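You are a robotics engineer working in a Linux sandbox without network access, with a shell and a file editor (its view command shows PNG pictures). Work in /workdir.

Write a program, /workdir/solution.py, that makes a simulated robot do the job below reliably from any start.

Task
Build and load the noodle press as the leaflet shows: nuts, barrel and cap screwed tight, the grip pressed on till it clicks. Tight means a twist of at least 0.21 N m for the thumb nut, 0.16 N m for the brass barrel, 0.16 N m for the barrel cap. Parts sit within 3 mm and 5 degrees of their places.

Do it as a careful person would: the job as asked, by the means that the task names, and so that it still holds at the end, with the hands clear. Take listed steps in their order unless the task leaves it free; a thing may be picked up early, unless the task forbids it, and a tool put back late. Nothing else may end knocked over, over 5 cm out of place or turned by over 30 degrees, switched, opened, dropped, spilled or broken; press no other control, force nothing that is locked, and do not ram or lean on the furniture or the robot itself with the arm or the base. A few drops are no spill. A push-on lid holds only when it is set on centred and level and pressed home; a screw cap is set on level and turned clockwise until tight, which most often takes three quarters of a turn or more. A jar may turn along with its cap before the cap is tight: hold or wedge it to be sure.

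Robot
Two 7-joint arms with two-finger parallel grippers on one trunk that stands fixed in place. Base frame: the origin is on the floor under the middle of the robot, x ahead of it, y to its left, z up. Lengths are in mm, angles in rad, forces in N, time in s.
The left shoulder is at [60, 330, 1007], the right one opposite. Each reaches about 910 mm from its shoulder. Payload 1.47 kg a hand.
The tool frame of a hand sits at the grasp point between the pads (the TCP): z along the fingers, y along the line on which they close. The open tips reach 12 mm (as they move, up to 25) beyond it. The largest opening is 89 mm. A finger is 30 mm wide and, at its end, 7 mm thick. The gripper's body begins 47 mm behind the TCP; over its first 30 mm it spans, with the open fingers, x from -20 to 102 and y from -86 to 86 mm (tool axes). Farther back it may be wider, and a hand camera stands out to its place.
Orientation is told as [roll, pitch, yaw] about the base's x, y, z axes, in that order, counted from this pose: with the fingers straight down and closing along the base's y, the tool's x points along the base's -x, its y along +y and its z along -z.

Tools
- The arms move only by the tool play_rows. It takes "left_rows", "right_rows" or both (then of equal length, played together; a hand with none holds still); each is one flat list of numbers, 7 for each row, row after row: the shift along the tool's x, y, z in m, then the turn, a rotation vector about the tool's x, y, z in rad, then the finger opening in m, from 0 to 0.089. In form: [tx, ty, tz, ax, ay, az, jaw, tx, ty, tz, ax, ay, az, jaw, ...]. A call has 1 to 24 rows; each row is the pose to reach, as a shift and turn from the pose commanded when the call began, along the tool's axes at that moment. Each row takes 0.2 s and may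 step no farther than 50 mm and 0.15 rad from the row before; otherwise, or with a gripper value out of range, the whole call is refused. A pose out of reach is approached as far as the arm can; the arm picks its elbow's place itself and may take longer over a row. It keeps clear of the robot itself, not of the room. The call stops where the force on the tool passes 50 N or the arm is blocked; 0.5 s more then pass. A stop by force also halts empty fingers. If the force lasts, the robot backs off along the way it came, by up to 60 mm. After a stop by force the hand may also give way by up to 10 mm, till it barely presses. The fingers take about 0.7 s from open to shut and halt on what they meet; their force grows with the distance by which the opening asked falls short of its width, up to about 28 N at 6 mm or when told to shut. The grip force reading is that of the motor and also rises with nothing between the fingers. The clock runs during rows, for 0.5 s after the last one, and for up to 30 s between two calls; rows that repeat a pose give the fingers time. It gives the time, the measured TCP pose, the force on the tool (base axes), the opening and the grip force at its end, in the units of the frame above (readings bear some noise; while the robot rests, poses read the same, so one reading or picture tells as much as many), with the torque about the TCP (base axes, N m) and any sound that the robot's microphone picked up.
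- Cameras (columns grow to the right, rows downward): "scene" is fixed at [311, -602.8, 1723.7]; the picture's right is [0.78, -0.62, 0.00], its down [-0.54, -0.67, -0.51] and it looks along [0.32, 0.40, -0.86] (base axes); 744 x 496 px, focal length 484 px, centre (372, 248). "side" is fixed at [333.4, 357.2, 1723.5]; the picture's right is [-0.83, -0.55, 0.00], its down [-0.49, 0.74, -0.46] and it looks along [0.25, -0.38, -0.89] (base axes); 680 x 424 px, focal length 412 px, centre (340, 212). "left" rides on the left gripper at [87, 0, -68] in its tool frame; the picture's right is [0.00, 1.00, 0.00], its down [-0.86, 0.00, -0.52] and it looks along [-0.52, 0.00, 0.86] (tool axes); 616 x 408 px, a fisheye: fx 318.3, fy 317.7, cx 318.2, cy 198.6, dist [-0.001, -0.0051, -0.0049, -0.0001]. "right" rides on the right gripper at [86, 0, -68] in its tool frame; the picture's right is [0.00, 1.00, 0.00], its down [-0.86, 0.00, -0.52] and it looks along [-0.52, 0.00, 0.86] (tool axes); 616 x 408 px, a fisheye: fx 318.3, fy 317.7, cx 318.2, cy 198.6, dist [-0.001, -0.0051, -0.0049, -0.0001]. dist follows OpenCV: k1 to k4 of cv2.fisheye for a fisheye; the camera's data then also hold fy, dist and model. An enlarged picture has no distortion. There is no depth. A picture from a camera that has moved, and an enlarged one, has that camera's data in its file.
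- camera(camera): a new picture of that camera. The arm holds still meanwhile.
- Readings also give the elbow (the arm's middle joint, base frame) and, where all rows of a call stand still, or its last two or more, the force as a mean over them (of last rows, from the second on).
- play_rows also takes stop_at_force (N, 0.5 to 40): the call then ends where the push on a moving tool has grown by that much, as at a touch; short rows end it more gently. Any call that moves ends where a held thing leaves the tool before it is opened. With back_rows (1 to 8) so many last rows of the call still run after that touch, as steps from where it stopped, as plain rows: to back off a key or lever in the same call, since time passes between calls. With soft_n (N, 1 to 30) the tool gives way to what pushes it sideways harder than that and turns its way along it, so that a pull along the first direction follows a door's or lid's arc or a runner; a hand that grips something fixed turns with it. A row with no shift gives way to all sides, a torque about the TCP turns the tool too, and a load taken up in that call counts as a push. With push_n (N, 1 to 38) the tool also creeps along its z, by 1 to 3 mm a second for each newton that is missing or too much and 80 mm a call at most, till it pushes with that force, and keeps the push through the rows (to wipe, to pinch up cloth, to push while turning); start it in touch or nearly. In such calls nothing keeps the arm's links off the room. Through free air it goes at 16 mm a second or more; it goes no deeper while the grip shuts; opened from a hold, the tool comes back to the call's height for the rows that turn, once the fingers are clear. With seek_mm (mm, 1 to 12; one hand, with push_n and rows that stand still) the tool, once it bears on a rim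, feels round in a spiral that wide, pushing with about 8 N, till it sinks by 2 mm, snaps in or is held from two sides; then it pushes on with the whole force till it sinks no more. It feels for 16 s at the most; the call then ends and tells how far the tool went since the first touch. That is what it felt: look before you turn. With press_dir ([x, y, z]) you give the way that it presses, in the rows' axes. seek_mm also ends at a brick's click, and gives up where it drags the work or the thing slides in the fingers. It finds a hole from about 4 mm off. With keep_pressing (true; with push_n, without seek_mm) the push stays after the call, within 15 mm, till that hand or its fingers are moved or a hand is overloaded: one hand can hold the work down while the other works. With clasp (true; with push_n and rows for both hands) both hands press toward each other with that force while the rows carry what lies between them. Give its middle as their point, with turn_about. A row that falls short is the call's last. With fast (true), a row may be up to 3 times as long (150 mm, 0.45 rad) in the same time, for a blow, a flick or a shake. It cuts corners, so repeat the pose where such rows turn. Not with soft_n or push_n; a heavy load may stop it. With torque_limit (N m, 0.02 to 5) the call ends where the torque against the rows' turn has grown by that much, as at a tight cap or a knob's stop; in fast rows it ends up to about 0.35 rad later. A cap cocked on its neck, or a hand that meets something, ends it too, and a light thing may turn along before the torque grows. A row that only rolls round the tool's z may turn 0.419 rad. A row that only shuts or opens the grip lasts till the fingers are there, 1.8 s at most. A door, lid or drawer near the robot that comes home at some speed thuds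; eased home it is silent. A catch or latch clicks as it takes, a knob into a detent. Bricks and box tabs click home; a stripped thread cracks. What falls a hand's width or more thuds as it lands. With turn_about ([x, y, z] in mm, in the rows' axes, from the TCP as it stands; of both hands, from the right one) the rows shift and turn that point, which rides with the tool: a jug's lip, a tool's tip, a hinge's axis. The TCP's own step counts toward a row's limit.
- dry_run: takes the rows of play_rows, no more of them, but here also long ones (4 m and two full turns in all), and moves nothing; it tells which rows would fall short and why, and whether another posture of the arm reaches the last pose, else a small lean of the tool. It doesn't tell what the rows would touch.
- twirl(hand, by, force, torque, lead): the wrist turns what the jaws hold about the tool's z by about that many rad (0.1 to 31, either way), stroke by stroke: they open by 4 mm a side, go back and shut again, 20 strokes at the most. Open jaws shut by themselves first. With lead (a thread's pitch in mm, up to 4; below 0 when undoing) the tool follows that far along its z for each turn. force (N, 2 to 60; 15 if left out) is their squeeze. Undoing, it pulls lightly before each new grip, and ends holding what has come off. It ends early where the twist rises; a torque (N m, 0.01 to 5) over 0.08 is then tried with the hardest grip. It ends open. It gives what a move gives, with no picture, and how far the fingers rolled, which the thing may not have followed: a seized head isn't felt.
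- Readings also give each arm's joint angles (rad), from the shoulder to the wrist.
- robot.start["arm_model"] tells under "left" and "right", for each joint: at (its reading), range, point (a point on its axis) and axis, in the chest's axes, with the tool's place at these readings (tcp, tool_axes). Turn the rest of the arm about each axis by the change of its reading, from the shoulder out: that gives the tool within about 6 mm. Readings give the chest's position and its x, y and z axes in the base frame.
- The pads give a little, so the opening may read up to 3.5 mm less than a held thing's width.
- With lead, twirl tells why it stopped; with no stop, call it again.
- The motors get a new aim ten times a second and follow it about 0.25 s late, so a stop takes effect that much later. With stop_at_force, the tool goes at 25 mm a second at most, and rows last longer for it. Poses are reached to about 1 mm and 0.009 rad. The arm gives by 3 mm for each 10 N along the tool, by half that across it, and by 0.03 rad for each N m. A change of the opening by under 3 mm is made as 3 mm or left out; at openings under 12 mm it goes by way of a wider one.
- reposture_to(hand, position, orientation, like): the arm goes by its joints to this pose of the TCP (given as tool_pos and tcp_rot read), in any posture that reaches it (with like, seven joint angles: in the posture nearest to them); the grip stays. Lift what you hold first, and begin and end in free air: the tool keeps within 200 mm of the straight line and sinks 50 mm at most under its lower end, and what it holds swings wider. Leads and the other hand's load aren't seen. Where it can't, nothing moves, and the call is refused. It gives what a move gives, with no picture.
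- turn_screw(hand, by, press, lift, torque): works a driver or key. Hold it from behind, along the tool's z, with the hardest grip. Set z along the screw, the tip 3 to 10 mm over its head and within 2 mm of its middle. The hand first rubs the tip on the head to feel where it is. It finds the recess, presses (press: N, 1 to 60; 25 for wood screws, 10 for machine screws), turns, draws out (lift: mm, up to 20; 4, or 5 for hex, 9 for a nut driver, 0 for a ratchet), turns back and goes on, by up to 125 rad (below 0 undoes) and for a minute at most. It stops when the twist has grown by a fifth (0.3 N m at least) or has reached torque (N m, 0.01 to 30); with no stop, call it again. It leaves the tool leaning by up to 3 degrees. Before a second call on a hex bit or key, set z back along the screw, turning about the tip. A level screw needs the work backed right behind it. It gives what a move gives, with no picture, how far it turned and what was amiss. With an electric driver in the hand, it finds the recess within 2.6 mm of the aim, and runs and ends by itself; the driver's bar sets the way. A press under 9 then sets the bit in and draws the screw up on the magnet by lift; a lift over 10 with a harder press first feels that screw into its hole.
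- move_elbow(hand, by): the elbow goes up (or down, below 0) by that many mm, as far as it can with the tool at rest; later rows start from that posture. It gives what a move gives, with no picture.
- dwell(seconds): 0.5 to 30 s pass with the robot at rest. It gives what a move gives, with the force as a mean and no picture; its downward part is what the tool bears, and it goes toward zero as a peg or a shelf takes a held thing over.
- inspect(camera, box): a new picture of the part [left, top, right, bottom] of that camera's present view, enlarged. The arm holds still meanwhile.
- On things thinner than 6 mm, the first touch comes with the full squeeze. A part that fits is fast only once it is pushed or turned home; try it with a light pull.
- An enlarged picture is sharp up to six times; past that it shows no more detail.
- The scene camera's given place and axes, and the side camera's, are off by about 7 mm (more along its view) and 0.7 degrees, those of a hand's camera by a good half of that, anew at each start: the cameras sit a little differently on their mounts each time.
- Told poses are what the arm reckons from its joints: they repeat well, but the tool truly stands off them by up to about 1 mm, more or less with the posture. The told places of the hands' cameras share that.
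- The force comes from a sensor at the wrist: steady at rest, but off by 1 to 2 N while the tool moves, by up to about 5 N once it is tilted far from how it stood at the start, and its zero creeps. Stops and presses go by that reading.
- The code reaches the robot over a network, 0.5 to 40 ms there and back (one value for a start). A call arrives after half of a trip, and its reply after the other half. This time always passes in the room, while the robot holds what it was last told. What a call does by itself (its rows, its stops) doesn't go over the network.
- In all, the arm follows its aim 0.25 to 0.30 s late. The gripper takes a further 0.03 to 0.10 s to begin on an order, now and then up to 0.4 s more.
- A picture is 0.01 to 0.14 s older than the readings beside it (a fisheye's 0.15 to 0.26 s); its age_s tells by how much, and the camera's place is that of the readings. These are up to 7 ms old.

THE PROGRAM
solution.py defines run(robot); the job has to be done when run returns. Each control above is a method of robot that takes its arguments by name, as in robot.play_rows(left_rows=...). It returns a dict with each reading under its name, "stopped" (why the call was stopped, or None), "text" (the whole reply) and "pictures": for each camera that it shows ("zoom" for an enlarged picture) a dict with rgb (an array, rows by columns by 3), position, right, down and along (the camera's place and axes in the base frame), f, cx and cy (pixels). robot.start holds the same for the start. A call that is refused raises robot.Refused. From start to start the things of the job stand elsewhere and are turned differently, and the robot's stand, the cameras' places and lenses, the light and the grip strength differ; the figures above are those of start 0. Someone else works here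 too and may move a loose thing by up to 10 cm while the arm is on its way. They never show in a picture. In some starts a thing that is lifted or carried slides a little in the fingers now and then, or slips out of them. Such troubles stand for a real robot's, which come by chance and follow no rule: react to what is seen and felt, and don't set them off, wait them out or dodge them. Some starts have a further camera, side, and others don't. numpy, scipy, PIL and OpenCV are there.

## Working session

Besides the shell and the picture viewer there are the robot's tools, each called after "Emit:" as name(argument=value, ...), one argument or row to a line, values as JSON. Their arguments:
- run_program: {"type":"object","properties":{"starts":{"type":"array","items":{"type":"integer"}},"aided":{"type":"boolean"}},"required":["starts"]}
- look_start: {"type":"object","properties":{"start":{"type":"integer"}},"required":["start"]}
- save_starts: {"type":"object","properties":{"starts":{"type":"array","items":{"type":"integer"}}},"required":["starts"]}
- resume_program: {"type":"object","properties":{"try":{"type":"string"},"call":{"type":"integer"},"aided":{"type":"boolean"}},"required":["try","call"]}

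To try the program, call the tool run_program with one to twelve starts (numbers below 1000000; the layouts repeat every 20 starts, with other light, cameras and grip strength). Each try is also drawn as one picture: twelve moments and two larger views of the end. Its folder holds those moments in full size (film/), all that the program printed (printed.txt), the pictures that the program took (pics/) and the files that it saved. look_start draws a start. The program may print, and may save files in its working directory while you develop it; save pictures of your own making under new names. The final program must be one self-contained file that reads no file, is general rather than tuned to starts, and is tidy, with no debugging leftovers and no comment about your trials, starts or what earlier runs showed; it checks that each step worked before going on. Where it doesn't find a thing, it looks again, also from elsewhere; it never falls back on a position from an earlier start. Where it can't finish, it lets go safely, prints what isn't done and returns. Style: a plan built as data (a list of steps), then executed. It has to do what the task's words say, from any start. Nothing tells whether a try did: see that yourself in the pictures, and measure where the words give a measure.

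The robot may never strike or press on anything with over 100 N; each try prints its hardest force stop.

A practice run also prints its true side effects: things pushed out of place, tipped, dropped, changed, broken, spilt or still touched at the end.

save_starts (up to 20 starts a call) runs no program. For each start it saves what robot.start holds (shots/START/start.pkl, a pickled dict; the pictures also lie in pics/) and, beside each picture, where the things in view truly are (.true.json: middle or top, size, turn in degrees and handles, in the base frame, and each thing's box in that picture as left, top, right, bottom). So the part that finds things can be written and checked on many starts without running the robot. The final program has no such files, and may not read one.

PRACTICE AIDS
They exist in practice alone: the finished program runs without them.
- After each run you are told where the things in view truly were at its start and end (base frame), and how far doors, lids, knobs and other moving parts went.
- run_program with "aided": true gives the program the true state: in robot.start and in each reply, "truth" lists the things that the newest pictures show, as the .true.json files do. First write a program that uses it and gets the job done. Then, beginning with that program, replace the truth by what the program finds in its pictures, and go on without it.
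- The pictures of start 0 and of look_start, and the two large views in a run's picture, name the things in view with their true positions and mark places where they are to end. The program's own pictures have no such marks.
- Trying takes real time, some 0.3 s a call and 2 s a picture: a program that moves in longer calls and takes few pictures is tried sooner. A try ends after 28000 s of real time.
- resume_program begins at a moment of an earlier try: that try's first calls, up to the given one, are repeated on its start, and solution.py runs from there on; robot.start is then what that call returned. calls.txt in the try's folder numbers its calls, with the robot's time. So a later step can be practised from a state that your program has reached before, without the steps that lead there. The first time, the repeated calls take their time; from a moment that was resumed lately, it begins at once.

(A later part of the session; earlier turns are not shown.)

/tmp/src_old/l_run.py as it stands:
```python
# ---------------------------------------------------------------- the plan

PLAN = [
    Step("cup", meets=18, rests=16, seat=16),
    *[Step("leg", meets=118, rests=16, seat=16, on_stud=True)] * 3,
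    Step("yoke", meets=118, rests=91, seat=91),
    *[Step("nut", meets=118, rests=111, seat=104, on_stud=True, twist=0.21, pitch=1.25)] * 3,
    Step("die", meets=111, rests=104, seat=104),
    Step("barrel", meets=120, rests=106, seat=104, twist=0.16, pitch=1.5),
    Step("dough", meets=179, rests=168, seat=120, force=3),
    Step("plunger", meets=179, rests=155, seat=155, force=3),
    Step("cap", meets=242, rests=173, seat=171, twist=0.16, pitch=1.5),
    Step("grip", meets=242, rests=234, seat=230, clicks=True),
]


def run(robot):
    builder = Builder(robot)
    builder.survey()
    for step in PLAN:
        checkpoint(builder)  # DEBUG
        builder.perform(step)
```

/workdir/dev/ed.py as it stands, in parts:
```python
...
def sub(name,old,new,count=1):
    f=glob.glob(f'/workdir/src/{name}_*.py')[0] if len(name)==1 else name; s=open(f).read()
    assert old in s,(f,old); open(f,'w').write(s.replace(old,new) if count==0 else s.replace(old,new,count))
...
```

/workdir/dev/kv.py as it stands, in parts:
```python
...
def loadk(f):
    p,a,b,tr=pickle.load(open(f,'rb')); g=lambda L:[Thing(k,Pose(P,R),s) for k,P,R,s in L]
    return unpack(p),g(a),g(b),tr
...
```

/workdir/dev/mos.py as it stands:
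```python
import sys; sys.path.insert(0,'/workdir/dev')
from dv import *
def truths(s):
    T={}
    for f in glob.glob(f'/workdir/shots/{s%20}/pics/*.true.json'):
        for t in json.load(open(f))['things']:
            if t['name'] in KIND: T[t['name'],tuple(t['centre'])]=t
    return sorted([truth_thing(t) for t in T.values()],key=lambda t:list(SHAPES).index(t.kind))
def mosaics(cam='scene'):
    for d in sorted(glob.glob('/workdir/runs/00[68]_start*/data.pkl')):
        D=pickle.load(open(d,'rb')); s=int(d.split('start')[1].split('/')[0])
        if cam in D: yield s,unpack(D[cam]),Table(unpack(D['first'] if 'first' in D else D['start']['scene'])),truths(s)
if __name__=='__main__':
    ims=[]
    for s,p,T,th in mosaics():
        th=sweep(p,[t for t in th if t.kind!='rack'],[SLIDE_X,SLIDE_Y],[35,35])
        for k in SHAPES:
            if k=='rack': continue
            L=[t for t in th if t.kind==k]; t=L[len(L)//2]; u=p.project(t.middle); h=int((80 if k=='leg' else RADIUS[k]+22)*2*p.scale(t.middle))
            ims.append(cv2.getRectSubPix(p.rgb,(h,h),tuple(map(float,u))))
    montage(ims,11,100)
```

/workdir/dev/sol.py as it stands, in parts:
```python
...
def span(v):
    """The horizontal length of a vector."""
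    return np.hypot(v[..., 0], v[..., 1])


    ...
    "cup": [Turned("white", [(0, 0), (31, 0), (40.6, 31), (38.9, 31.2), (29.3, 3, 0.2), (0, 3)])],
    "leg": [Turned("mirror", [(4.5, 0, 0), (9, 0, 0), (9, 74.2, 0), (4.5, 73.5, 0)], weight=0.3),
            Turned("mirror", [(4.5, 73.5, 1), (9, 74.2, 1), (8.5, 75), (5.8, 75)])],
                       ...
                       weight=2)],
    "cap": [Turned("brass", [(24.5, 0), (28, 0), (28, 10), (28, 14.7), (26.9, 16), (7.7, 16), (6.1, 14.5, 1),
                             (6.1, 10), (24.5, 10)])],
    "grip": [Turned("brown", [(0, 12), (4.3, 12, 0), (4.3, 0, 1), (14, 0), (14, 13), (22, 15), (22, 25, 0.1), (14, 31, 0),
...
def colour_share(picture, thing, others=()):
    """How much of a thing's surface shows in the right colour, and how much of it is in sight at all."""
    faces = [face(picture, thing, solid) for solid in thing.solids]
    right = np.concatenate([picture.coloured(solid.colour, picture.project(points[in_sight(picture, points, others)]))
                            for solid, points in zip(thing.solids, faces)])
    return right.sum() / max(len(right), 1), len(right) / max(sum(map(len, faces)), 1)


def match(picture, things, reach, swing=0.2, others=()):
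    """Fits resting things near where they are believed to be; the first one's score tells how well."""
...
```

```bash
cd /workdir; cat src/j_hand.py src/l_run.py
```

```text
# ---------------------------------------------------------------- handling the parts

SIDE_GIVE = 0.15


class Handler(Observer):
    """Picks things up, carries them and sets them down."""

    @staticmethod
    def approach(arm, thing, pose):
        """Comes down from just above with the open fingers on either side of a thing."""
        if arm.follow([pose.raised(arm.pose.p[2] - pose.p[2] - 4), pose], 25, stop_at_force=5)["stopped"]:
            raise Trouble(f"the fingers met something on their way to the {thing.kind}")

    @staticmethod
    def shut(arm, thing):
        hold = HOLDS[thing.kind]
        if hold.jaw:
            arm.rest(3, hold.width + 4)
        arm.rest(3 if hold.jaw else 1, hold.jaw)
        if not -6.5 < arm.gap - hold.width < 2:
            raise Trouble(f"the fingers did not shut on the {thing.kind}")

    def pick(self, thing, plan):
        """Takes a loose thing in the way that the plan gives for where it lies; gives that transfer."""
        for _ in range(5):
            transfer = plan()
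            if not transfer:
                raise Trouble(f"the {thing.kind} cannot be taken where it lies")
            arm, before = transfer.arm, thing.pose
            note("pick", thing.kind, arm.side, "cost", round(transfer.cost), "swing, tilt", np.degrees(arm.polar(transfer.pick)[3:]).round())  # DEBUG
            if not arm.mount_error:
                self.calibrate(arm)
                continue
            self.travel(arm, self.above(arm, transfer.pick, HOVER), OPEN)
            self.glance(arm, thing)
            self.measure(arm, thing)
            transfer = plan()
            if not transfer or transfer.arm is not arm or span(thing.pose.p - before.p) > 25:
                continue
            heading, tilt, gap = heading_of(transfer.pick.R), tilt_of(transfer.pick.R), open_gap(thing.kind)
            rise = thing.points[:, 2].max() + 8 - hand_corners(transfer.pick, gap)[0, :, 2].min()
            self.travel(arm, transfer.pick.raised(rise), gap)
            if self.measure(arm, thing, 4) > 3:
                continue
            pose = grasp_pose(thing, min(headings(thing, arm), key=lambda h: abs(wrap(h - heading))), tilt)
            self.approach(arm, thing, pose)
            self.shut(arm, thing)
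            note("  grasp", thing.kind, "gap", arm.gap, "grip", arm.reading("gripper_force"), "force", arm.force, "off", pose.inner(arm.pose.p))  # DEBUG
            self.scene.loose.remove(thing)
            arm.held, arm.hold = thing, arm.pose.inverse() @ thing.pose
            arm.hold = arm.hold.shifted((0, -arm.hold.outer(UP * HOLDS[thing.kind].low)[1], 0))
            arm.go(arm.pose.raised(25), speed=50)
            arm.go(self.above(arm, arm.pose, 35))
            self.check_hold(arm)
            return transfer
        raise Trouble(f"the {thing.kind} does not stay in its place")

    @staticmethod
    def above(arm, pose, height):
        return arm.from_polar(arm.polar(pose.raised(height)))

    @staticmethod
    def holds(arm):
        """Whether the thing is still held: the fingers stand as wide as it and, if it is soft, show it between them."""
        thing, hold = arm.carried()[0], HOLDS[arm.held.kind]
        return arm.gap > hold.width - 7.5 and (not hold.jaw or colour_share(arm.look(thing.points, 12), thing)[0] > 0.4)

    def check_hold(self, arm):
        """Makes sure that the thing is still held, and follows it if it has slid between the fingers."""
        thing = arm.carried()[0]
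        if not self.holds(arm):
            raise Trouble(f"the {thing.kind} slipped out of the fingers")
        picture = arm.look(thing.points, 14)
        arm.hold = arm.pose.inverse() @ slid(picture, thing).pose
        note("  hold", thing.kind, "gap", arm.gap, truly(arm.carried()[0]))  # DEBUG
        keep("hold", picture, arm.carried())  # DEBUG

    def tool_for(self, arm, goal):
        """The tool's pose that brings the held thing to a goal."""
        return goal @ arm.hold.inverse()

    @staticmethod
    def lower(arm, pose, force):
        """Lets the held thing down to a pose, giving way sideways, till it bears; gives how far above that it ends."""
        free, stalls, above = arm.force, 0, arm.pose.p[2] - pose.p[2]
        while stalls < 2 and above > 1.5:
            height, speed = (max(above - 30, 4), 25) if above > 8 else (-8, 8)
            stopped = arm.follow([pose.raised(height)], speed, stop_at_force=force)["stopped"]
            before, above, push = above, arm.pose.p[2] - pose.p[2], arm.force - free
            stalls += above > before - 0.8
            note("  lower: above", round(above, 1), "aside", (arm.pose.p - pose.p)[:2], "push", push, bool(stopped))  # DEBUG
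            if span(push) > 1.5:
                pose = pose.shifted(flat(arm.pose.p - pose.p) + SIDE_GIVE * flat(push))
        return above

    def release(self, arm, rise):
        """Lets go and draws the hand straight up."""
        arm.rest(3, arm.gap + 11)
        arm.held = None
        arm.go(arm.pose.raised(min(rise, 30)), self.above(arm, arm.pose, rise), speed=100)

    def put_down(self, arm, goal):
        """Sets the held thing on the table."""
        scene, thing = self.scene, arm.held
        self.travel(arm, self.above(arm, self.tool_for(arm, goal), 95))
        scene.update(arm.look(), goal.p, arm.carried())
        if cKDTree(flat(cloud(scene.things))).query(flat(thing.at(goal).points))[0].min() < 8:
            raise Trouble(f"the place for the {thing.kind} is no longer free")
        arm.go(self.tool_for(arm, goal).raised(30), speed=100)
        self.check_hold(arm)
        if self.lower(arm, self.tool_for(arm, goal), 3) > 12:
            raise Trouble(f"the {thing.kind} did not come down on the table")
        thing.pose = goal
        scene.loose.append(thing)
        self.release(arm, HEIGHT[thing.kind] + 30)

    def relocate(self, thing, plan):
        """Brings a thing to another place or attitude on the table."""
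        transfer = self.pick(thing, plan)
        self.put_down(transfer.arm, transfer.goal)

    def put_aside(self, arm):
        """Sets the held thing down on a free place, the way up it was found."""
        scene, thing, points = self.scene, arm.held, cloud(self.scene.things)
        goals = [goal for place in free_places(scene, thing, [arm])
                 for goal in spins(resting(thing.kind, place, thing.pose.R).pose, 20, place)]
        costs = [pose_cost(scene, arm, self.tool_for(arm, goal), open_gap(thing.kind), points, 60) for goal in goals]
        if min(costs, default=np.inf) == np.inf:
            raise Trouble(f"there is no place to put the {thing.kind} down")
        self.put_down(arm, goals[np.argmin(costs)])

    def withdraw(self, arm):
        """Draws a hand straight up until it is over everything, with what it still holds."""
        if arm.held and not self.holds(arm):
            arm.held = None
        if not arm.held and arm.jaw < arm.gap + 1:
            arm.rest(3, arm.gap + 11)
        lowest = min(part[..., 2].min(initial=np.inf) for part in (hand_corners(arm.pose, arm.gap), cloud(arm.carried())))
        points = cloud(self.scene.things)
        rise = points[span(points - arm.pose.p) < 130, 2].max(initial=self.scene.table.z + 50) + 25 - lowest
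        if rise > 0:
            arm.follow([self.above(arm, arm.pose, height) for height in np.linspace(0, rise, 6)[1:]], 50, still=2)

    def recover(self, trouble):
        """Frees the hands after a trouble and finds what has gone astray."""
        for arm in self.arms:
            if not arm.parked:
                self.withdraw(arm)
        if isinstance(trouble, Lost):
            self.scene.forget(trouble.thing)
        for arm in self.arms:
            if arm.held:
                self.put_aside(arm)
        self.survey()


# ---------------------------------------------------------------- the plan

PLAN = [
    Step("cup", "base", meets=18, rests=16, seat=16),
    *[Step("leg", "base", meets=118, rests=16, seat=16, on_stud=True)] * 3,
    Step("yoke", "base", meets=118, rests=91, seat=91),
    *[Step("nut", "base", meets=118, rests=111, seat=104, on_stud=True, twist=0.21, pitch=1.25)] * 3,
    Step("die", "yoke", meets=111, rests=104, seat=104),
    Step("barrel", "yoke", meets=120, rests=109, seat=104, twist=0.16, pitch=2.0),
    Step("dough", "barrel", meets=179, rests=167, seat=120, force=3),
    Step("plunger", "barrel", meets=179, rests=155, seat=155, force=3),
    Step("cap", "plunger", meets=242, rests=175, seat=170, twist=0.16, pitch=2.0, force=3),
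    Step("grip", "plunger", meets=242, rests=231, seat=230, clicks=True, force=3),
]


def run(robot):
    builder, done = Builder(robot), 0
    try:
        builder.survey()
        builder.persist(partial(builder.make_room, PLAN))
        for step in PLAN:
            checkpoint(builder)  # DEBUG
            builder.perform(step)
            done += 1
    except Trouble as trouble:
        print(f"Stopped because {trouble}. Not done: {', '.join(step.kind for step in PLAN[done:])}.")
    builder.retire()
```

```bash
cd /workdir; cat src/k_build.py; cat dev/dbg.py dev/build.sh dev/resume.sh dev/ed.py; ls dev
```

```text
# ---------------------------------------------------------------- building the press

TRIES = 8
ROD_HEIGHT = 207.5


@dataclass(frozen=True)
class Step:
    """One part of the leaflet. Heights are those of the part's underside over the table."""
    kind: str
    host: str               # the part of the press that takes it
    meets: float            # where it first meets the press
    rests: float            # where it is let go, or begins to be screwed or pressed
    seat: float             # where it ends
    on_stud: bool = False
    twist: float = 0.0      # the least twist at which it is tight
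    pitch: float = 0.0
    clicks: bool = False
    force: float = 5.0      # with which it is set down


class Builder(Handler):
    """Carries out the steps."""

    def seats(self, step):
        """The free places of a step's part, as poses counted from the base."""
        base = self.scene.base
        taken = [base.pose.inner(part.pose.p) for part in self.scene.press if part.kind == step.kind]
        places = [place for place in (STUDS if step.on_stud else [np.zeros(3)]) if all(span(place - t) > 20 for t in taken)]
        return [Pose(place + UP * step.seat) for place in places]

    def headroom(self, step):
        """How far over its resting height a part has to be to pass over the press."""
        return max(cloud(self.scene.press)[:, 2].max() + 15 - self.scene.base.pose.p[2] - step.rests, 25)

    def press_transfer(self, step, thing):
        goals = [goal for seat in self.seats(step)
                 for goal in turned_goals(thing, self.scene.base.pose @ seat.raised(step.rests - step.seat))]
        tilts = [tilt for tilt in TILTS if tilt <= HOLDS[thing.kind].tilt]
        return best_transfer(self.scene, self.arms, thing, goals, tilts, self.headroom(step))

    def make_room(self, plan):
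        """Moves those parts aside that the growing press would shut in."""
        scene = self.scene
        built, waiting = [*scene.press], [*scene.loose]
        for step in dict.fromkeys(plan):
            for thing in [thing for thing in waiting if thing.kind == step.kind]:
                waiting.remove(thing)
                later = pick_cost(scene, self.arms, thing, built + waiting)
                if later > 45 and pick_cost(scene, self.arms, thing, scene.without(thing)) < later - 12:
                    self.relocate(thing, partial(staging_transfer, scene, self.arms, thing))
            built += [Thing(step.kind, scene.base.pose @ seat) for seat in self.seats(step)]

    def fetch(self, step):
        """Gets a step's part into a hand, by way of other places if need be; gives the arm and the part's seat."""
        scene = self.scene
        parts = [thing for thing in scene.loose if thing.kind == step.kind]
        if not parts:
            raise Trouble(f"the {step.kind} is nowhere to be seen")
        thing = min(parts, key=lambda thing: span(thing.middle))
        if not upright(thing):
            self.relocate(thing, self.make_feasible(thing, partial(standing_transfer, scene, self.arms, thing)))
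        transfer = self.pick(thing, self.make_feasible(thing, partial(self.press_transfer, step, thing)))
        chosen = scene.base.pose.inverse() @ transfer.goal
        seat = min(self.seats(step), key=lambda seat: span(seat.p - chosen.p))
        return transfer.arm, min(turned_goals(thing, seat), key=lambda goal: np.linalg.norm(goal.R - chosen.R))

    def make_feasible(self, thing, plan):
        """Moves a thing, or what hems it in, to a better place until the plan finds a way; gives the plan."""
        scene = self.scene
        neighbours = sorted((other for other in scene.near(thing) if other in scene.loose and other.kind in HOLDS),
                            key=lambda other: span(other.middle - thing.middle))
        for other in [thing, *neighbours[:1], thing, *neighbours[1:2], thing]:
            staging = partial(staging_transfer, scene, self.arms, other, plan if other is thing else None)
            if not plan() and staging():
                self.relocate(other, staging)
        return plan

    def sight(self, arm, step, seat):
        """Looks at the press, and closely at the piece of it that takes a part; gives the seat in the base frame."""
        scene = self.scene
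        self.glance(arm, scene.base)
        picture = arm.look(cloud(scene.press), 6)
        seen = match(picture, scene.press, 4, 0.04, arm.carried())
        note("  press", (seen[0].middle - scene.base.middle)[:2], round(seen[0].score, 2), round(np.degrees(bearing(seen[0].pose.R[:, 0])) - 90, 1), truly(seen[0]))  # DEBUG
        keep("press", picture, seen, arm.carried())  # DEBUG
        scene.move(scene.base, seen[0].pose)
        goal = scene.base.pose @ seat
        host = next(part for part in scene.press if part.kind == step.host)
        others = [part for part in scene.press if part is not host]
        if step.on_stud or step.host == "plunger":
            host = Thing("tip", goal.raised(step.meets - step.seat - STUD_HEIGHT))
        if host is not scene.base:
            top = host.points[host.points[:, 2] > host.points[:, 2].max() - 30]
            picture = arm.look(top[span(top - goal.p) < 35], 10)
            seen = match(picture, [host], 3, 0.01, others + arm.carried())[0]
            note("  host", host.kind, (seen.middle - host.middle)[:2], round(seen.score, 2))  # DEBUG
            keep("host", picture, [seen], others + arm.carried())  # DEBUG
            if seen.score > 0.3:
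                goal = goal.shifted(seen.pose.p - host.pose.p)
        return goal

    def insert(self, arm, step, seat):
        """Brings the held part down on its seat until it rests there; gives the pose in which it does."""
        scene, rise = self.scene, self.headroom(step)
        for attempt in range(3):
            pose = self.tool_for(arm, scene.base.pose @ seat.raised(step.rests - step.seat))
            back = (min(RADIUS[step.kind], 30) + 12) * min(0.6 + 2 * np.sin(tilt_of(pose.R)), 1.5)
            self.travel(arm, self.above(arm, pose.shifted(-back * level(heading_of(pose.R))), rise + 10))
            goal = self.sight(arm, step, seat).raised(step.rests - step.seat)
            self.check_hold(arm)
            pose = self.tool_for(arm, goal)
            arm.go(pose.raised(rise), speed=100)
            arm.go_exactly(pose.raised(step.meets - step.rests + 3))
            short = self.lower(arm, pose, step.force)
            note("  rests at", scene.base.pose.inner(arm.carried()[0].pose.p), "short", round(short, 1))  # DEBUG
            if short > 2.5 and attempt and not HOLDS[step.kind].jaw:
                arm.play([arm.pose] * 2, push_n=8, seek_mm=5, press_dir=(-arm.pose.R[2]).tolist())
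                short = self.lower(arm, pose.shifted(flat(arm.pose.p - pose.p)), step.force)
                note("  sought; rests at", scene.base.pose.inner(arm.carried()[0].pose.p), "short", round(short, 1))  # DEBUG
            if short <= 2.5:
                return goal
            arm.look(); note("  stuck", truly(arm.carried()[0]))  # DEBUG
            arm.go(arm.pose.raised(rise - short), speed=50)
        raise Trouble(f"the {step.kind} does not go into its place")

    def stroke_range(self, thing):
        """The arm, the tilt and the first and last heading with which a part can be turned farthest at one go."""
        options, points = [], cloud(self.scene.without(thing))
        for arm, tilt in itertools.product(self.arms, rad(np.array([0, 10, 20, 30]))):
            turns = headings(thing, arm)[::-1]
            costs = [pose_cost(self.scene, arm, grasp_pose(thing, heading, tilt), open_gap(thing.kind), points, 40)
                     for heading in turns]
            options += [(turns[run][0] - turns[run][-1] - 2 * tilt, arm, tilt, turns[run][0], turns[run][-1])
                        for run in ndimage.find_objects(ndimage.label(np.isfinite(costs))[0])]
        if not options:
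            raise Trouble(f"the {thing.kind} cannot be turned where it is")
        return max(options, key=lambda option: option[0])[1:]

    def screw(self, step, thing):
        """Turns a part down its thread, stroke by stroke, and tightens it."""
        arm, tilt, first, last = self.stroke_range(thing)
        note("screw", thing.kind, arm.side, np.degrees([tilt, first - last]))  # DEBUG
        gap, seat = HOLDS[thing.kind].width + 12, self.scene.base.pose.p[2] + step.seat
        if not arm.mount_error:
            self.calibrate(arm)
        self.travel(arm, grasp_pose(thing, first, tilt).raised(40), gap + 16)
        self.glance(arm, self.scene.base)
        self.measure(arm, thing, 3)
        self.approach(arm, thing, grasp_pose(thing, first, tilt))
        turned, twists = 0.0, []
        while turned < 1.3 * (step.rests - step.seat + 1) / step.pitch * 2 * np.pi + 8:
            pivot, free = thing.pose.p, arm.force
            zero = arm.twist(pivot)
            self.shut(arm, thing)
            start, angle, push = arm.pose, 0.0, arm.force - free

            def along(angle):
                return start.turned(-UP * angle, pivot).raised(-step.pitch * angle / (2 * np.pi))

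            while angle < first - last - 0.08:
                if len(twists) == 0 or len(twists) > 5 and max(twists[-5:]) < 0.1:
                    fast = along(first - last).p[2] - start.p[2] + pivot[2] > seat + 1.5
                    angles = np.linspace(angle, first - last, int((first - last - angle) / (0.28 if fast else 0.13)) + 2)
                    reply = arm.play([along(a) for a in angles[1:]], torque_limit=0.12, fast=bool(fast))
                    twists = [0.0] if reply["stopped"] else []
                else:
                    arm.play([along(angle + 0.04)])
                    twists.append(arm.twist(pivot) - zero)
                angle = (heading_of(start.R) - heading_of(arm.pose.R) + 0.5) % (2 * np.pi) - 0.5
                if sum(twist > (1.7 if len(twists) < 40 else 1.3) * step.twist for twist in twists[-3:]) > 1:
                    note("  tight after", round(turned + angle, 1), np.array(twists))  # DEBUG
                    thing.pose = thing.pose.raised(seat - pivot[2])
                    self.release(arm, 40)
                    return self.confirm(arm, thing)
            turned += angle
            thing.kind == "nut" or arm.look()  # DEBUG
            note("  stroke", round(turned, 1), "gap", arm.gap, "push", push, arm.force - free, "twist", round(arm.twist(pivot) - zero, 2), np.array(twists), "" if thing.kind == "nut" else truly(thing))  # DEBUG
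            sunk = min(step.pitch * angle / (2 * np.pi), pivot[2] - seat)
            thing.pose = thing.pose.shifted(0.4 * SIDE_GIVE * flat(push + arm.force - free)).raised(-sunk)
            arm.rest(1, gap)
            arm.go(*[grasp_pose(thing, heading, tilt) for heading in np.linspace(last, first, 20)], fast=True)
        raise Trouble(f"the {thing.kind} does not get tight")

    def roles(self):
        """The arm that presses the grip on and the one, farther from the press, that steadies the plunger."""
        return sorted(self.arms, key=lambda arm: span(self.scene.base.middle - arm.shoulder))

    def steadying_pose(self, arm):
        """The pose in which a hand holds the plunger's rod from the side, between the cap and the grip."""
        rod = self.scene.base.pose.outer(UP * ROD_HEIGHT)
        R = hand_axes(arm.azimuth(rod), rad(75))
        return Pose(rod - R[:, 2] * (fingertip(HOLDS["plunger"].width) - 10), R)

    def pressing_pose(self, arm, thing, obstacles):
        """The pose in which the shut fingertips stand on the top of a thing."""
        top, options = thing.pose.outer(UP * HEIGHT[thing.kind]), []
        for heading, tilt in itertools.product(headings(thing, arm), range(0, 31, 5)):
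            R = hand_axes(heading, rad(tilt))
            pose = Pose(top - R @ (-14 if tilt else 0, 0, fingertip(0)), R)
            options.append((pose_cost(self.scene, arm, pose, 0, obstacles, 25) + tilt, pose))
        cost, pose = min(options, key=lambda option: option[0])
        if cost == np.inf:
            raise Trouble(f"the top of the {thing.kind} is out of reach")
        return pose

    def press_on(self, thing):
        """Presses the grip home while the other hand holds the plunger, so that the dough is spared the push."""
        arm, helper = self.roles()
        hold = self.steadying_pose(helper)
        away = -level(heading_of(hold.R))
        hand = np.vstack([Block("", *box).surface(12)[:, :3] for box in hand_boxes(40)[-5:]])
        pose = self.pressing_pose(arm, thing, hold.outer(hand))
        note("press on", np.degrees(arm.polar(pose)[3:]).round(), "slack", helper.slack(hold))  # DEBUG
        self.travel(arm, pose.raised(25), 0)
        helper.go(*self.way(helper, hold.shifted(130 * away), OPEN), jaw=40)
        try:
            helper.go(hold.shifted(45 * away), speed=100)
            helper.go(hold.shifted(4 * away), speed=25, stop_at_force=6)
            helper.go(hold, speed=25)
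            self.shut(helper, next(part for part in self.scene.press if part.kind == "plunger"))
            note("  steadied", hold.inner(helper.pose.p), helper.gap, helper.force, helper.reading("joint angles"))  # DEBUG
            self.click(arm, pose)
        finally:
            arm.follow([pose.raised(25)], 50)
            helper.rest(3, 40)
            helper.follow([hold.shifted(130 * away)], 100)

    def click(self, arm, pose):
        """Pushes down in small steps till a click is heard."""
        free = arm.force
        arm.go(pose.raised(4), speed=50)
        while (arm.force - free)[2] < 33 and arm.pose.p[2] > pose.p[2] - 8:
            reply = arm.play([arm.pose.raised(-1.5)])
            note("  push", (arm.pose.p - pose.p), reply.get("heard"), arm.force - free, [a.force for a in self.arms if a is not arm], [a.pose.p for a in self.arms if a is not arm])  # DEBUG
            if any(sound in str(reply.get("heard")) for sound in ("snap", "click")):
                return
            if reply["stopped"]:
                break
        raise Trouble("the grip does not click")

    def confirm(self, arm, thing):
        """Looks whether a part sits in its place on the press."""
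        others = self.scene.without(thing)
        picture = arm.look(thing.points, 10)
        seen = match(picture, [thing], 4, 0.05, others)[0]
        note("  confirm", thing.kind, (seen.middle - thing.middle)[:2], round(seen.score, 2), np.round(colour_share(picture, seen, others), 2), truly(thing))  # DEBUG
        keep("confirm", picture, [seen], others)  # DEBUG

    def place(self, step):
        arm, seat = self.fetch(step)
        thing, rise = arm.held, self.headroom(step)
        pose = self.insert(arm, step, seat)
        thing.pose = pose if step.twist else pose.raised(step.seat - step.rests)
        self.scene.press.append(thing)
        self.release(arm, rise)
        self.confirm(arm, thing)

    def persist(self, action):
        """Tries an action again, from a clean state, for as long as it runs into trouble."""
        trouble = None
        for _ in range(TRIES):
            try:
                if trouble:
                    self.recover(trouble)
                return action()
            except Trouble as new:
                trouble = new
                note("TROUBLE", trouble); print("trouble:", trouble)  # DEBUG
        raise trouble

    def retire(self):
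        """Lets go safely and takes the hands away."""
        for arm in sorted(self.arms, key=lambda arm: arm.parked):
            try:
                if not arm.parked:
                    self.withdraw(arm)
                if arm.held:
                    self.put_aside(arm)
                self.park(arm)
            except Trouble as trouble:
                print(f"The {arm.side} hand is not clear, because {trouble}.")

    def perform(self, step):
        count = len(self.scene.press)
        self.persist(lambda: len(self.scene.press) > count or self.place(step))
        if step.twist:
            self.persist(partial(self.screw, step, self.scene.press[-1]))
        if step.clicks:
            self.persist(partial(self.press_on, self.scene.press[-1]))


import pickle,time,sys
np.set_printoptions(precision=2,suppress=True,linewidth=200,legacy='1.25')
class DBG: calls=0; extra=0; t=0; truth={}; file=None; pics=0; quiet=False
def note(*a):
    if DBG.quiet: return
    DBG.file=DBG.file or open('log.txt','w')
    print(f'[{DBG.calls} {DBG.t:.0f}s]',*a,file=DBG.file,flush=True)
def trace_call(link,name,args,reply):
    DBG.calls+=1; DBG.t=link.readings.get('time_s',0)
    if reply.get('pictures'): DBG.pics+=1
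    if reply.get('truth'): DBG.truth=reply['truth']
    extra=[l for l in reply['text'].split('\n') if l.strip() and not l.startswith(('left','right','time_s','chest','truth'))]
    extra=[l for l in extra if 'changed by as much as was asked' not in l]
    if name not in('camera','inspect') and (extra or name!='play_rows'): note('   >',name,' | '.join(extra)[:400])
NAMES={'base':'press base','cup':'catching cup','yoke':'press yoke','leg':'press leg','die':'noodle die','dough':'dough roll','plunger':'press plunger','nut':'thumb nut','barrel':'brass barrel','cap':'barrel cap','grip':'plunger grip','rack':'peg board'}
def truly(thing):
    L=[t for t in DBG.truth if t['name']==NAMES[thing.kind]]
    if not L: return ''
    t=min(L,key=lambda t:np.linalg.norm(t['centre']-thing.middle)); c=np.array(t['centre'])
    if thing.kind=='yoke': c=c-18*level(rad(t['yaw']+90))
    return f"(belief-truth {(thing.middle-c).round(1)} z{t['foot_top_z']} yaw {t['yaw']} tilt {t['tilt']})"
def pack(pic):
    d=dict(pic.data); d['rgb']=cv2.imencode('.png',pic.rgb)[1]
    return dict(data=d,pose=(pic.pose.p,pic.pose.R),tool=pic.tool and (pic.tool.p,pic.tool.R),gap=pic.gap)
def keep(tag,pic,things,others=()):
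    if DBG.quiet: return
    f=lambda L:[(t.kind,t.pose.p,t.pose.R,t.score) for t in L]
    pickle.dump((pack(pic),f(things),f(others),DBG.truth),open(f'k{DBG.calls:04d}_{tag}.pkl','wb'))
def checkpoint(B):
    S=B.scene; P=lambda p:p and (p.p,p.R)
    pickle.dump((S.table.__dict__|{'leaflet':P(S.table.leaflet)},[[(t.kind,t.pose.p,t.pose.R) for t in L] for L in(S.press,S.loose)],[P(a.mount_error) for a in B.arms],DBG.calls),open(f'state{len(S.press)-1:02d}_{DBG.calls}.pkl','wb'))
    note('==== step',len(S.press)-1)
def restore(robot,blob):
    for c in ('left','right','scene'):
        if c not in robot.start.setdefault('pictures',{}): robot.start['pictures'][c]=robot.camera(camera=c)['pictures'][c]; DBG.extra+=1
    T,(press,loose),errs,DBG.calls=pickle.loads(blob); B=Builder(robot); S=B.scene; DBG.calls+=DBG.extra
    S.table.__dict__.update(T|{'leaflet':T['leaflet'] and Pose(*T['leaflet'])})
    S.press,S.loose=[[Thing(k,Pose(p,R)) for k,p,R in L] for L in(press,loose)]
    for a,e in zip(B.arms,errs): a.mount_error=e and Pose(*e)
    return B
#!/bin/bash
# usage: build.sh [extra files] -> solution.py with debugging; build.sh final -> clean solution.py
cd /workdir; cat src/*.py dev/dbg.py > dev/sol.py
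if [ "$1" = final ]; then cat src/*.py | grep -v '# DEBUG$' > solution.py; else cat dev/sol.py "$@" > solution.py; fi
#!/bin/bash
# usage: resume.sh statefile [script with def go(B)]
cd /workdir; { echo "BLOB=__import__('base64').b64decode('$(base64 -w0 $1)')"; if [ -n "$2" ]; then cat $2; else printf 'def go(B):\n    for step in PLAN[len(B.scene.press)-1:]: checkpoint(B); B.perform(step)\n'; fi; printf 'def run(robot): go(restore(robot,BLOB))\n'; } > /tmp/res.py; dev/build.sh /tmp/res.py; python -c "import solution"; ls $1
import glob
def sub(name,old,new,count=1):
    f=glob.glob(f'/workdir/src/{name}_*.py')[0] if len(name)==1 else name; s=open(f).read()
    assert old in s,(f,old); open(f,'w').write(s.replace(old,new) if count==0 else s.replace(old,new,count))
def between(name,a,b,new):
    f=glob.glob(f'/workdir/src/{name}_*.py')[0] if len(name)==1 else name; s=open(f).read()
    i=s.index(a); j=s.index(b,i+1) if b else len(s); open(f,'w').write(s[:i]+new+s[j:])
build.sh
cal.py
colstat.py
common.py
dbg.py
det.py
det2.py
det3.py
det4.py
drop0.py
dv.py
e1.py
e2.py
e3.py
e4.py
e5.py
e6.py
e7.py
e8.py
ed.py
fitprof.py
h1.py
kv.py
layouts.py
lib0.py
mont.py
mos.py
plan.py
prof.py
radial.py
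resume.sh
sol.py
top.py
x1.py
```

```bash
cd /workdir; cat dev/det4.py; echo ------; cat dev/det2.py; echo ------; cat dev/drop0.py; echo -----; cat dev/plan.py; echo ----; cat dev/common.py; echo; cat dev/kv.py; ls runs | tail -30
```

```text
from kv import *
from mos import truths
def fold(k,t): return min(t,180-t) if RESTS.get(k,(0,))[-1]==90 else t
ims=[]
for f in sorted(glob.glob('/workdir/runs/022*/k*_close.pkl')):
    p,_,_,tr=loadk(f); s=int(f.split('start')[1].split('/')[0]); T=[t for t in tr if KIND.get(t['name']) in RESTS and t['centre'][2]>700]
    if not T: continue
    t=min(T,key=lambda t:np.linalg.norm(p.project(np.array(t['centre'],float))-p.size/2)); k=KIND[t['name']]; c=np.array(t['centre'],float)
    oth=truths(s)[:1]+[truth_thing(y) for y in tr if y['name']=='press yoke']
    marks=[c+35*level(a) for a in np.arange(0,6.2,0.8)] if k=='plunger' else [c]
    R=[max((recognise(p,k,(tl,) if tl!=90 or RESTS[k][-1]==90 else (90,90.01),m,oth) for m in marks),key=lambda u:u.score) for tl in RESTS[k]]; u=max(R,key=lambda u:u.score)
    print(f[-16:-10],k,t['tilt'],[f'{np.degrees(r.tilt):.0f}:{r.score:.2f}' for r in R],(u.middle-c).round(1))
    ims.append(overlay(p,[u],oth,k=1.5,n=500))
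montage(ims,8,200)
------
from kv import *
from mos import truths
import multiprocessing as mp
def one(f):
    p,old,_,tr=loadk(f); s=int(f.split('start')[1].split('/')[0]); S=Scene(Table(Picture(pickle.load(open(f'/workdir/shots/{s%20}/start.pkl','rb'))['pictures']['scene'])))
    t0=time.time(); S.add_missing(p); msg=''
    for t in old:
        n=[u for u in S.things if u.kind==t.kind and span(u.middle-t.middle)<5]
        if not n: msg+=f' lost {t.kind} {t.score:.2f}'
        elif n[0].score<t.score-0.08 or abs(n[0].middle[2]-t.middle[2])>2 or n[0].axis@t.axis<0.99: msg+=f' {t.kind} {t.score:.2f}->{n[0].score:.2f} {(n[0].middle-t.middle).round()} {np.degrees(n[0].tilt):.0f}'
    for u in S.things:
        if not any(u.kind==t.kind and span(u.middle-t.middle)<5 for t in old): msg+=f' new {u.kind} {u.score:.2f} e{min(span(u.middle-t.middle) for t in truths(s)+old if t.kind==u.kind):.0f}'
    return f'{s} {time.time()-t0:.0f}s {msg}'
if __name__=='__main__':
    F=[sorted(glob.glob(d+'/k*_survey.pkl'))[:1] for d in sorted(glob.glob('/workdir/runs/01[89]_*')+glob.glob('/workdir/runs/022*'))]
    print(*map(one,[f[0] for f in F if f]),sep=' | ')
------
def run(robot):
    B=Builder(robot); S=B.scene; B.survey(); rng=np.random.default_rng(int(robot.start['pictures']['scene']['rgb'].sum()))
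    parts=[t for t in S.loose if t.kind in HOLDS]; spots=[]
    for t in parts:
        try:
            tr=B.pick(t,partial(staging_transfer,S,B.arms,t)); arm=tr.arm
            pose=B.tool_for(arm,tr.goal).raised(rng.uniform(60,130))
            pol=arm.polar(pose); pol[3]=rad(rng.uniform(-60,60)); pol[4]=rad(rng.uniform(25,70))
            B.travel(arm,arm.from_polar(pol)); p=arm.carried()[0].middle
            r=arm.rest(8,OPEN); arm.held=None; arm.rest(10); arm.look()
            t.pose=resting(t.kind,flat(p)+UP*740).pose; S.loose.append(t); spots.append((arm,p))
            B.link.view('scene'); print(t.kind,p.round(),truly(t))
        except Trouble as e:
            print('trouble',t.kind,e)
            for a in B.arms: a.held=None; a.rest(3,OPEN); B.withdraw(a)
    for a in B.arms: B.park(a)
    table=S.table; top = table.place(*np.meshgrid(np.arange(10, 480, 30), np.arange(*table.ends, 30))).reshape(-1, 3)
    for c in B.cameras:
        pic=B.link.mosaic(c, np.vstack([top, top + 80 * UP])); B.link.view(c); keep('after',pic,[])
    T=[x for x in DBG.truth if x['name'] in NAMES.values()]
    for x in T:
        if x['tilt']>20 and x['centre'][2]>735:
            c=np.array(x['centre'],float); arm=min(B.arms,key=lambda a:span(c-a.shoulder)+1000*(a.mount_error is None))
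            try:
                B.travel(arm,B.above(arm,Pose(c,hand_axes(arm.azimuth(c),0.1)),110),OPEN)
                keep('wide',arm.look(),[]); keep('close',arm.look(c[None],50),[])
            except Trouble as e: print(e)
-----
import sys; sys.path.insert(0,'/workdir/dev')
from mos import *
DBG.quiet=True
class Rb: pass
def desc(tr,t):
    pl=tr.goal@t.pose.inverse()@tr.pick
    return f'{tr.arm.side[0]}{np.degrees(tilt_of(tr.pick.R)):.0f}/{tr.cost:.0f}'.replace('-0','0')+(f'(sw{np.degrees(tr.arm.swing(tr.pick)):.0f},{np.degrees(tr.arm.swing(pl)):.0f})' if not upright(t) else '')
class Dry(Builder):
    out=''
    def pick(s,t,plan):
        tr=plan()
        if not tr: raise Trouble('no plan '+t.kind)
        if tr.cost>25: s.out+=f' {t.kind[:2]}:'+desc(tr,t)
        s.scene.loose.remove(t); tr.arm.held=t; return tr
    def relocate(s,t,plan):
        s.out+=' ['; tr=s.pick(t,plan); s.out+=t.kind[:2]+']'; t.pose=tr.goal; s.scene.loose.append(t); tr.arm.held=None
def dry(s):
    r=Rb(); r.start=pickle.load(open(f'/workdir/shots/{s}/start.pkl','rb')); B=Dry(r); S=B.scene; th=truths(s); S.press=th[:1]; S.loose=th[1:]; return B
if __name__=='__main__':
  for s in map(int,sys.argv[1:]):
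    B=dry(s); S=B.scene; t0=time.time()
    try:
        if hasattr(B,'make_room'): B.make_room(PLAN); B.out+=' |'
        for st in PLAN:
            arm,seat=B.fetch(st); t=arm.held; arm.held=None; t.pose=S.base.pose@seat; S.press.append(t)
            if st.twist:
                a,tilt,f,l=B.stroke_range(t)
                if f-l<4: B.out+=f' {t.kind[:2]}~{a.side[0]}{np.degrees(tilt):.0f}:{np.degrees(f-l):.0f}'
    except Trouble as e: B.out+=f' FAIL {e}'
    print(s,B.out,f'{time.time()-t0:.0f}s',flush=True)
----
import pickle,time
def pack(pic):
    d=dict(pic.data); d['rgb']=cv2.imencode('.png',pic.rgb)[1]
    return dict(data=d,pose=(pic.pose.p,pic.pose.R),tool=pic.tool and (pic.tool.p,pic.tool.R),gap=pic.gap)
def arc(arm,goal):
    a,b=arm.polar(arm.aim,True),arm.polar(goal)
    arm.go(*[arm.from_polar(a+(b-a)*s) for s in np.linspace(0,1,12)[1:-1]],goal)
def ball(P,r): return P+r*np.array([unit(np.array(v,float)) for v in itertools.product((-1,0,1),repeat=3)])

import sys; sys.path.insert(0,'/workdir/dev')
from dv import *
DBG.quiet=True
def loadk(f):
    p,a,b,tr=pickle.load(open(f,'rb')); g=lambda L:[Thing(k,Pose(P,R),s) for k,P,R,s in L]
    return unpack(p),g(a),g(b),tr
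def kfiles(run,keys):
    return [f for k in keys for f in sorted(glob.glob(f'/workdir/runs/*{run}/k{int(k):04d}_*.pkl' if k.isdigit() else f'/workdir/runs/*{run}/k*_{k}.pkl'))]
if __name__=='__main__':
    cols,size=int(sys.argv[1]),int(sys.argv[2]); ims=[]
    for spec in sys.argv[3:]:
        run,keys=spec.split(':')
        for f in kfiles(run,keys.split(',')):
            p,a,b,tr=loadk(f); ims.append(label(overlay(p,a,b,k=1.5,n=500) if a else p.rgb.copy(),f.split('start')[1][:-4],30,1))
    montage(ims,cols,size)
018_start61
018_start62
018_start63
018_start64
018_start65
018_start68
018_start69
018_start70
018_start72
018_start75
018_start79
019_start80
019_start82
019_start84
019_start85
019_start86
019_start88
019_start90
019_start92
019_start95
019_start96
019_start98
019_start99
020_start84
021_start84
022_start19
022_start2
022_start5
022_start8
023_start84
```

```bash
cd /workdir/dev; export OMP_NUM_THREADS=1; python - <<'E'
from ed import *
sub('b','''[(4.5, 0, 0), (9, 0, 0), (9, 74.2, 0), (4.5, 73.5, 0)], weight=0.3)''','''[(4.5, 1.5, 1), (5.8, 0), (8.5, 0), (9, 0.8), (9, 74.2, 0), (4.5, 73.5, 0)], weight=0.3)''')
sub('b','''[(24.5, 0), (28, 0), (28, 10), (28, 14.7), (26.9, 16), (7.7, 16), (6.1, 14.5, 1),
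                             (6.1, 10), (24.5, 10)]''','''[(23.6, 1.4), (25, 0), (28, 0), (28, 10), (28, 14.7), (26.9, 16), (7.7, 16, 1),
                             (6.1, 14.5, 1.5), (6.1, 11.5, 1.5), (7.7, 10, 1), (23.6, 10, 0.2)]''')
E
./build.sh; time python - < det4.py
```

```text
/k0289 leg 90 ['0:0.05', '90:0.50'] [-0.8  0.3  1. ]
/k0295 leg 90 ['0:0.22', '90:0.48'] [ 0.7 -0.6  1. ]
/k0301 leg 90 ['0:0.03', '90:0.46'] [ 0.2 -0.5  1. ]
/k0306 dough 90 ['0:0.20', '90:0.90'] [ 0.4 -0.4  0.5]
/k0309 nut 62 ['0:0.00', '90:0.00', '180:0.00'] [-30.   12.6 -82. ]
/k0312 barrel 94 ['0:0.13', '94:0.63', '180:0.14'] [ 0.5 -0.4  0. ]
/k0315 cap 180 ['0:0.35', '90:0.22', '180:0.56'] [0.5 0.1 0. ]
/k0318 grip 180 ['0:0.26', '59:0.30', '90:0.27', '180:0.52'] [ 1.2 -0.1  0.5]
/k0305 leg 90 ['0:0.05', '90:0.43'] [-0.5  2.7  1. ]
/k0308 leg 90 ['0:0.20', '90:0.66'] [-0.   1.2  1. ]
/k0314 die 180 ['0:0.39', '108:0.40'] [ 5.9  1.5 12.9]
/k0317 dough 90 ['0:0.27', '90:0.41'] [0.4 1.  0.5]
/k0320 plunger 103 ['0:0.06', '103:0.37'] [1.5 0.6 0.1]
/k0323 nut 180 ['0:0.40', '90:0.30', '180:0.65'] [-0.6 -0.1  0. ]
/k0329 nut 32 ['0:0.00', '90:0.00', '180:0.00'] [ -48.7   10.9 -109. ]
/k0334 grip 180 ['0:0.14', '59:0.23', '90:0.20', '180:0.25'] [ 1.  -0.1  0.5]
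/k0291 leg 72 ['0:0.01', '90:0.52'] [1.4 3.2 4. ]
/k0296 leg 90 ['0:0.01', '90:0.49'] [ 1.  -0.2  1. ]
/k0301 die 180 ['0:0.55', '90:0.13'] [0.9 2.4 0. ]
/k0304 dough 90 ['0:0.28', '90:0.73'] [0.9 2.  0.5]
/k0310 plunger 92 ['0:0.10', '94:0.58'] [-0.9  0.3 -1.2]
/k0313 nut 45 ['0:0.26', '90:0.42', '180:0.21'] [-1.6  1.9  3.9]
/k0316 nut 90 ['0:0.12', '90:0.55', '180:0.19'] [1.  0.8 0.9]
/k0295 leg 90 ['0:0.04', '90:0.52'] [ 1.1 -0.7  1. ]
/k0301 leg 90 ['0:0.12', '90:0.54'] [0.2 0.2 1. ]
/k0304 die 90 ['0:0.06', '90:0.56'] [ 0.3  0.4 -0.1]
/k0307 dough 90 ['0:0.19', '90:0.87'] [ 0.5  0.3 -0.5]
/k0310 barrel 94 ['0:0.11', '94:0.48', '180:0.06'] [-0.  1.  0.]
/k0313 grip 59 ['0:0.24', '59:0.58', '90:0.19', '180:0.15'] [0.2 1.  0.9]
real	1m57.975s
user	1m56.683s
sys	0m3.131s
```

```bash
cd /workdir/dev; export OMP_NUM_THREADS=1; time python - < det2.py
```

```text
60 8s  | 61 10s  | 64 9s  rack 0.68->0.58 [-0. -0.  0.] 0 | 75 9s  rack 0.71->0.59 [-0. -0.  0.] 0 | 80 9s  | 82 12s  | 84 11s  | 85 18s  | 86 9s  rack 0.74->0.65 [0. 0. 0.] 0 | 88 17s  | 90 12s  | 92 11s  | 95 10s  rack 0.73->0.65 [-0.  0.  0.] 0 | 96 10s  | 98 10s  | 99 12s  | 19 11s  | 2 11s  | 5 11s  rack 0.69->0.59 [0. 0. 0.] 0 | 8 10s  new barrel 0.75 e7
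real	3m43.928s
user	3m45.157s
sys	0m1.547s
```

```bash
cd /workdir/dev; export OMP_NUM_THREADS=1; cat > c1.py <<'E'
from kv import *
import collections
R=collections.defaultdict(list)
for f in sorted(glob.glob('/workdir/runs/019*/k*_confirm.pkl')):
    p,a,b,tr=loadk(f); p.close_up=True; t=a[0]; b=[o for o in b if span(o.middle-t.middle)<200]
    u=match(p,[t],4,0.05,b)[0]; c=colour_share(p,u,b)
    R[t.kind].append((u.score,c[0],f.split('start')[1][:-12]))
for k,v in R.items():
    v.sort(); print(k,len(v),'median %.2f'%np.median([x[0] for x in v]),'mincol %.2f'%min(x[1] for x in v),' '.join(f'{s:.2f}/{c:.2f}@{n}' for s,c,n in v[:4]))
E
time python - < c1.py; grep -h "confirm" ../runs/019*/log.txt | python -c "
import sys,re,collections,numpy as np
R=collections.defaultdict(list)
for l in sys.stdin:
    m=re.search(r'confirm (\w+) \[(.*?)\]',l); R[m[1]].append(np.hypot(*map(float,m[2].split())))
for k,v in R.items(): print(k,np.round(sorted(v)[-6:],1))
"
```

```text
cup 12 median 0.58 mincol 0.99 0.48/0.99@80/k0051 0.52/1.00@85/k0077 0.54/1.00@84/k0066 0.54/0.99@99/k0083
leg 35 median 0.85 mincol 0.94 0.69/0.94@92/k0136 0.69/1.00@92/k0163 0.79/1.00@98/k0107 0.79/1.00@86/k0192
yoke 10 median 0.61 mincol 0.70 0.47/0.77@86/k0269 0.50/0.81@85/k0203 0.54/0.72@92/k0229 0.55/0.77@90/k0207
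nut 57 median 0.76 mincol 0.80 0.27/0.88@96/k0408 0.60/0.82@85/k0230 0.64/0.94@85/k0484 0.66/0.82@84/k0216
die 8 median 0.86 mincol 0.98 0.81/1.00@84/k0536 0.83/0.99@88/k0506 0.85/0.98@86/k0548 0.85/1.00@85/k0508
barrel 16 median 0.56 mincol 0.72 0.47/0.87@88/k0603 0.50/0.74@84/k0596 0.51/0.79@86/k0643 0.53/0.84@90/k0609
dough 8 median 0.89 mincol 0.92 0.80/0.98@88/k0626 0.85/0.96@82/k0618 0.88/0.98@86/k0667 0.89/0.92@90/k0654
plunger 8 median 0.69 mincol 0.90 0.62/0.97@88/k0650 0.64/0.95@86/k0691 0.64/0.95@85/k0677 0.67/0.98@90/k0677
cap 16 median 0.79 mincol 0.95 0.74/0.98@90/k0735 0.74/0.99@98/k0713 0.75/0.99@85/k0703 0.77/0.99@88/k0705
grip 8 median 0.78 mincol 0.81 0.38/0.81@84/k0869 0.61/0.86@85/k0766 0.61/0.88@82/k0729 0.77/0.90@88/k0730
cup [1.4 1.4 1.5 1.6 1.6 2.4]
leg [0.8 0.8 0.8 0.9 0.9 1.2]
yoke [0.6 0.6 0.7 0.8 0.9 1.1]
nut [2.6 3.4 4.2 4.6 4.9 5.7]
die [0.3 0.4 0.7 0.7 0.7 0.7]
barrel [0.4 0.5 0.5 0.5 0.9 0.9]
dough [2.  2.1 2.3 2.7 3.1 3.5]
plunger [0.3 0.4 0.5 0.8 0.9 1. ]
cap [0.8 0.8 0.8 1.  1.3 1.6]
grip [0.9 1.  1.  1.2 1.5 2.9]
real	0m29.840s
user	0m29.253s
sys	0m0.488s
```

```bash
cd /workdir; cat runs/019*/log.txt runs/018*/log.txt | python -c "
import sys,re,collections,numpy as np
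R=collections.defaultdict(list)
for l in sys.stdin:
    m=re.search(r'  grasp (\w+)',l)
    if m: k=m[1]
    m=re.search(r'rests at .* short (\S+)',l)
    if m: R[k].append(float(m[1]))
for k,v in R.items(): v.sort(); print(k,len(v),v[:5],np.median(v),v[-6:])
"; grep -h TROUBLE runs/019*/log.txt runs/018*/log.txt runs/022*/log.txt | cut -d' ' -f3- | cut -c1-150 | sort | uniq -c | sort -rn | head -30; cat dev/h1.py
```

```text
cup 25 [-0.3, -0.2, -0.2, -0.2, -0.2] 0.3 [3.8, 4.2, 4.4, 4.5, 7.2, 7.5]
leg 52 [-0.6, -0.4, -0.3, -0.3, -0.3] 0.0 [2.2, 13.3, 15.1, 15.4, 16.1, 16.2]
yoke 16 [-0.4, -0.3, -0.3, -0.3, -0.2] -0.1 [-0.1, -0.0, 0.1, 0.1, 26.8, 27.0]
nut 43 [-6.9, -3.4, -2.2, -1.5, -1.0] 0.3 [0.7, 0.8, 0.9, 5.2, 7.0, 7.3]
die 11 [-0.5, -0.4, -0.2, -0.1, -0.1] -0.1 [-0.1, -0.1, 0.0, 0.0, 0.1, 0.1]
barrel 11 [0.0, 0.1, 0.1, 0.4, 0.4] 0.4 [0.4, 0.5, 0.7, 0.8, 0.9, 1.6]
dough 11 [-8.6, -7.2, -7.1, -7.1, -6.7] -6.2 [-6.2, -5.8, -4.9, -4.0, -3.9, -3.7]
plunger 11 [-0.7, -0.6, -0.5, -0.5, -0.4] -0.3 [-0.3, -0.3, -0.3, -0.2, -0.1, -0.1]
cap 12 [0.0, 0.2, 0.2, 0.2, 0.3] 0.35 [0.4, 0.6, 0.8, 1.7, 2.9, 3.0]
grip 13 [-9.5, -2.9, -0.7, -0.3, -0.2] -0.1 [-0.1, -0.1, -0.0, 0.2, 2.7, 2.8]
     10 TROUBLE the fingers did not shut on the cap
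      5 TROUBLE there is no free way for the right arm
      5 TROUBLE the fingers did not shut on the nut
      4 TROUBLE the nut is not where it was
      4 TROUBLE the leg did not come down on the table
      4 TROUBLE the fingers did not shut on the yoke
      2 TROUBLE the right arm did not arrive: stopped in row 5 (right hand): the held thing left the tool; the commanded pose is now the measured one
      2 TROUBLE the left arm did not arrive: it fell short
      2 TROUBLE the grip does not click
      1 TROUBLE the yoke cannot be taken where it lies
      1 TROUBLE the right arm did not arrive: stopped in row 2 (right hand): the held thing left the tool; the commanded pose is now the measured one
      1 TROUBLE the right arm did not arrive: it fell short
      1 TROUBLE the leg does not go into its place
      1 TROUBLE the left arm did not arrive: stopped in row 8 (left hand): the held thing left the tool; the commanded pose is now the measured one
      1 TROUBLE the left arm did not arrive: stopped in row 7 (left hand): the held thing left the tool; the commanded pose is now the measured one
      1 TROUBLE the left arm did not arrive: stopped in row 6 (left hand): the held thing left the tool; the commanded pose is now the measured one
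      1 TROUBLE the dough slipped out of the fingers
      1 TROUBLE the cup does not go into its place
from kv import *
def fits(pic,thing):
    R=pic.tool.R; ahead,across=np.r_[level(heading_of(R)),0,0,0],np.r_[R[:,1],0,0,0]; pitch=np.r_[0,0,0,R[:,1]]; roll=np.r_[0,0,0,ahead[:3]]
    M=[SLIDE_Z,ahead,pitch,across,roll,TURN_Z]; D=[1.5,0.7,0.03,0.7,0.02,0.03]; out=[]
    for rng in ([],[22],[22,8,0.2]):
        st=sweep(pic,[thing],M[:len(rng)],rng,steps=30 if len(rng)==1 else 7) if rng else [thing]
        (s,),q=snap(pic,st,M,doubts=D); A=np.array([ahead[:3],across[:3],UP])
        out.append(np.r_[A@(s.middle-thing.middle),np.degrees(R[:,1]@turn_vector(s.pose.R@thing.pose.R.T)),q])
    return out,A
res=[]
for f in sorted(glob.glob('/workdir/runs/019*/k*_hold.pkl')):
    pic,(t,),_,tr=loadk(f); pic.close_up=True; DBG.truth=tr
    L=[x for x in tr if x['name']==NAMES[t.kind]]
    if not L: continue
    x=min(L,key=lambda x:np.linalg.norm(x['centre']-t.middle)); c=np.array(x['centre'])
    if t.kind=='yoke': c=c-18*level(rad(x['yaw']+90))
    o,A=fits(pic,t); res.append((f.split('start')[1][:-9],t.kind,A@(c-t.middle),np.array(o)))
pickle.dump(res,open('/tmp/h1.pkl','wb'))
```

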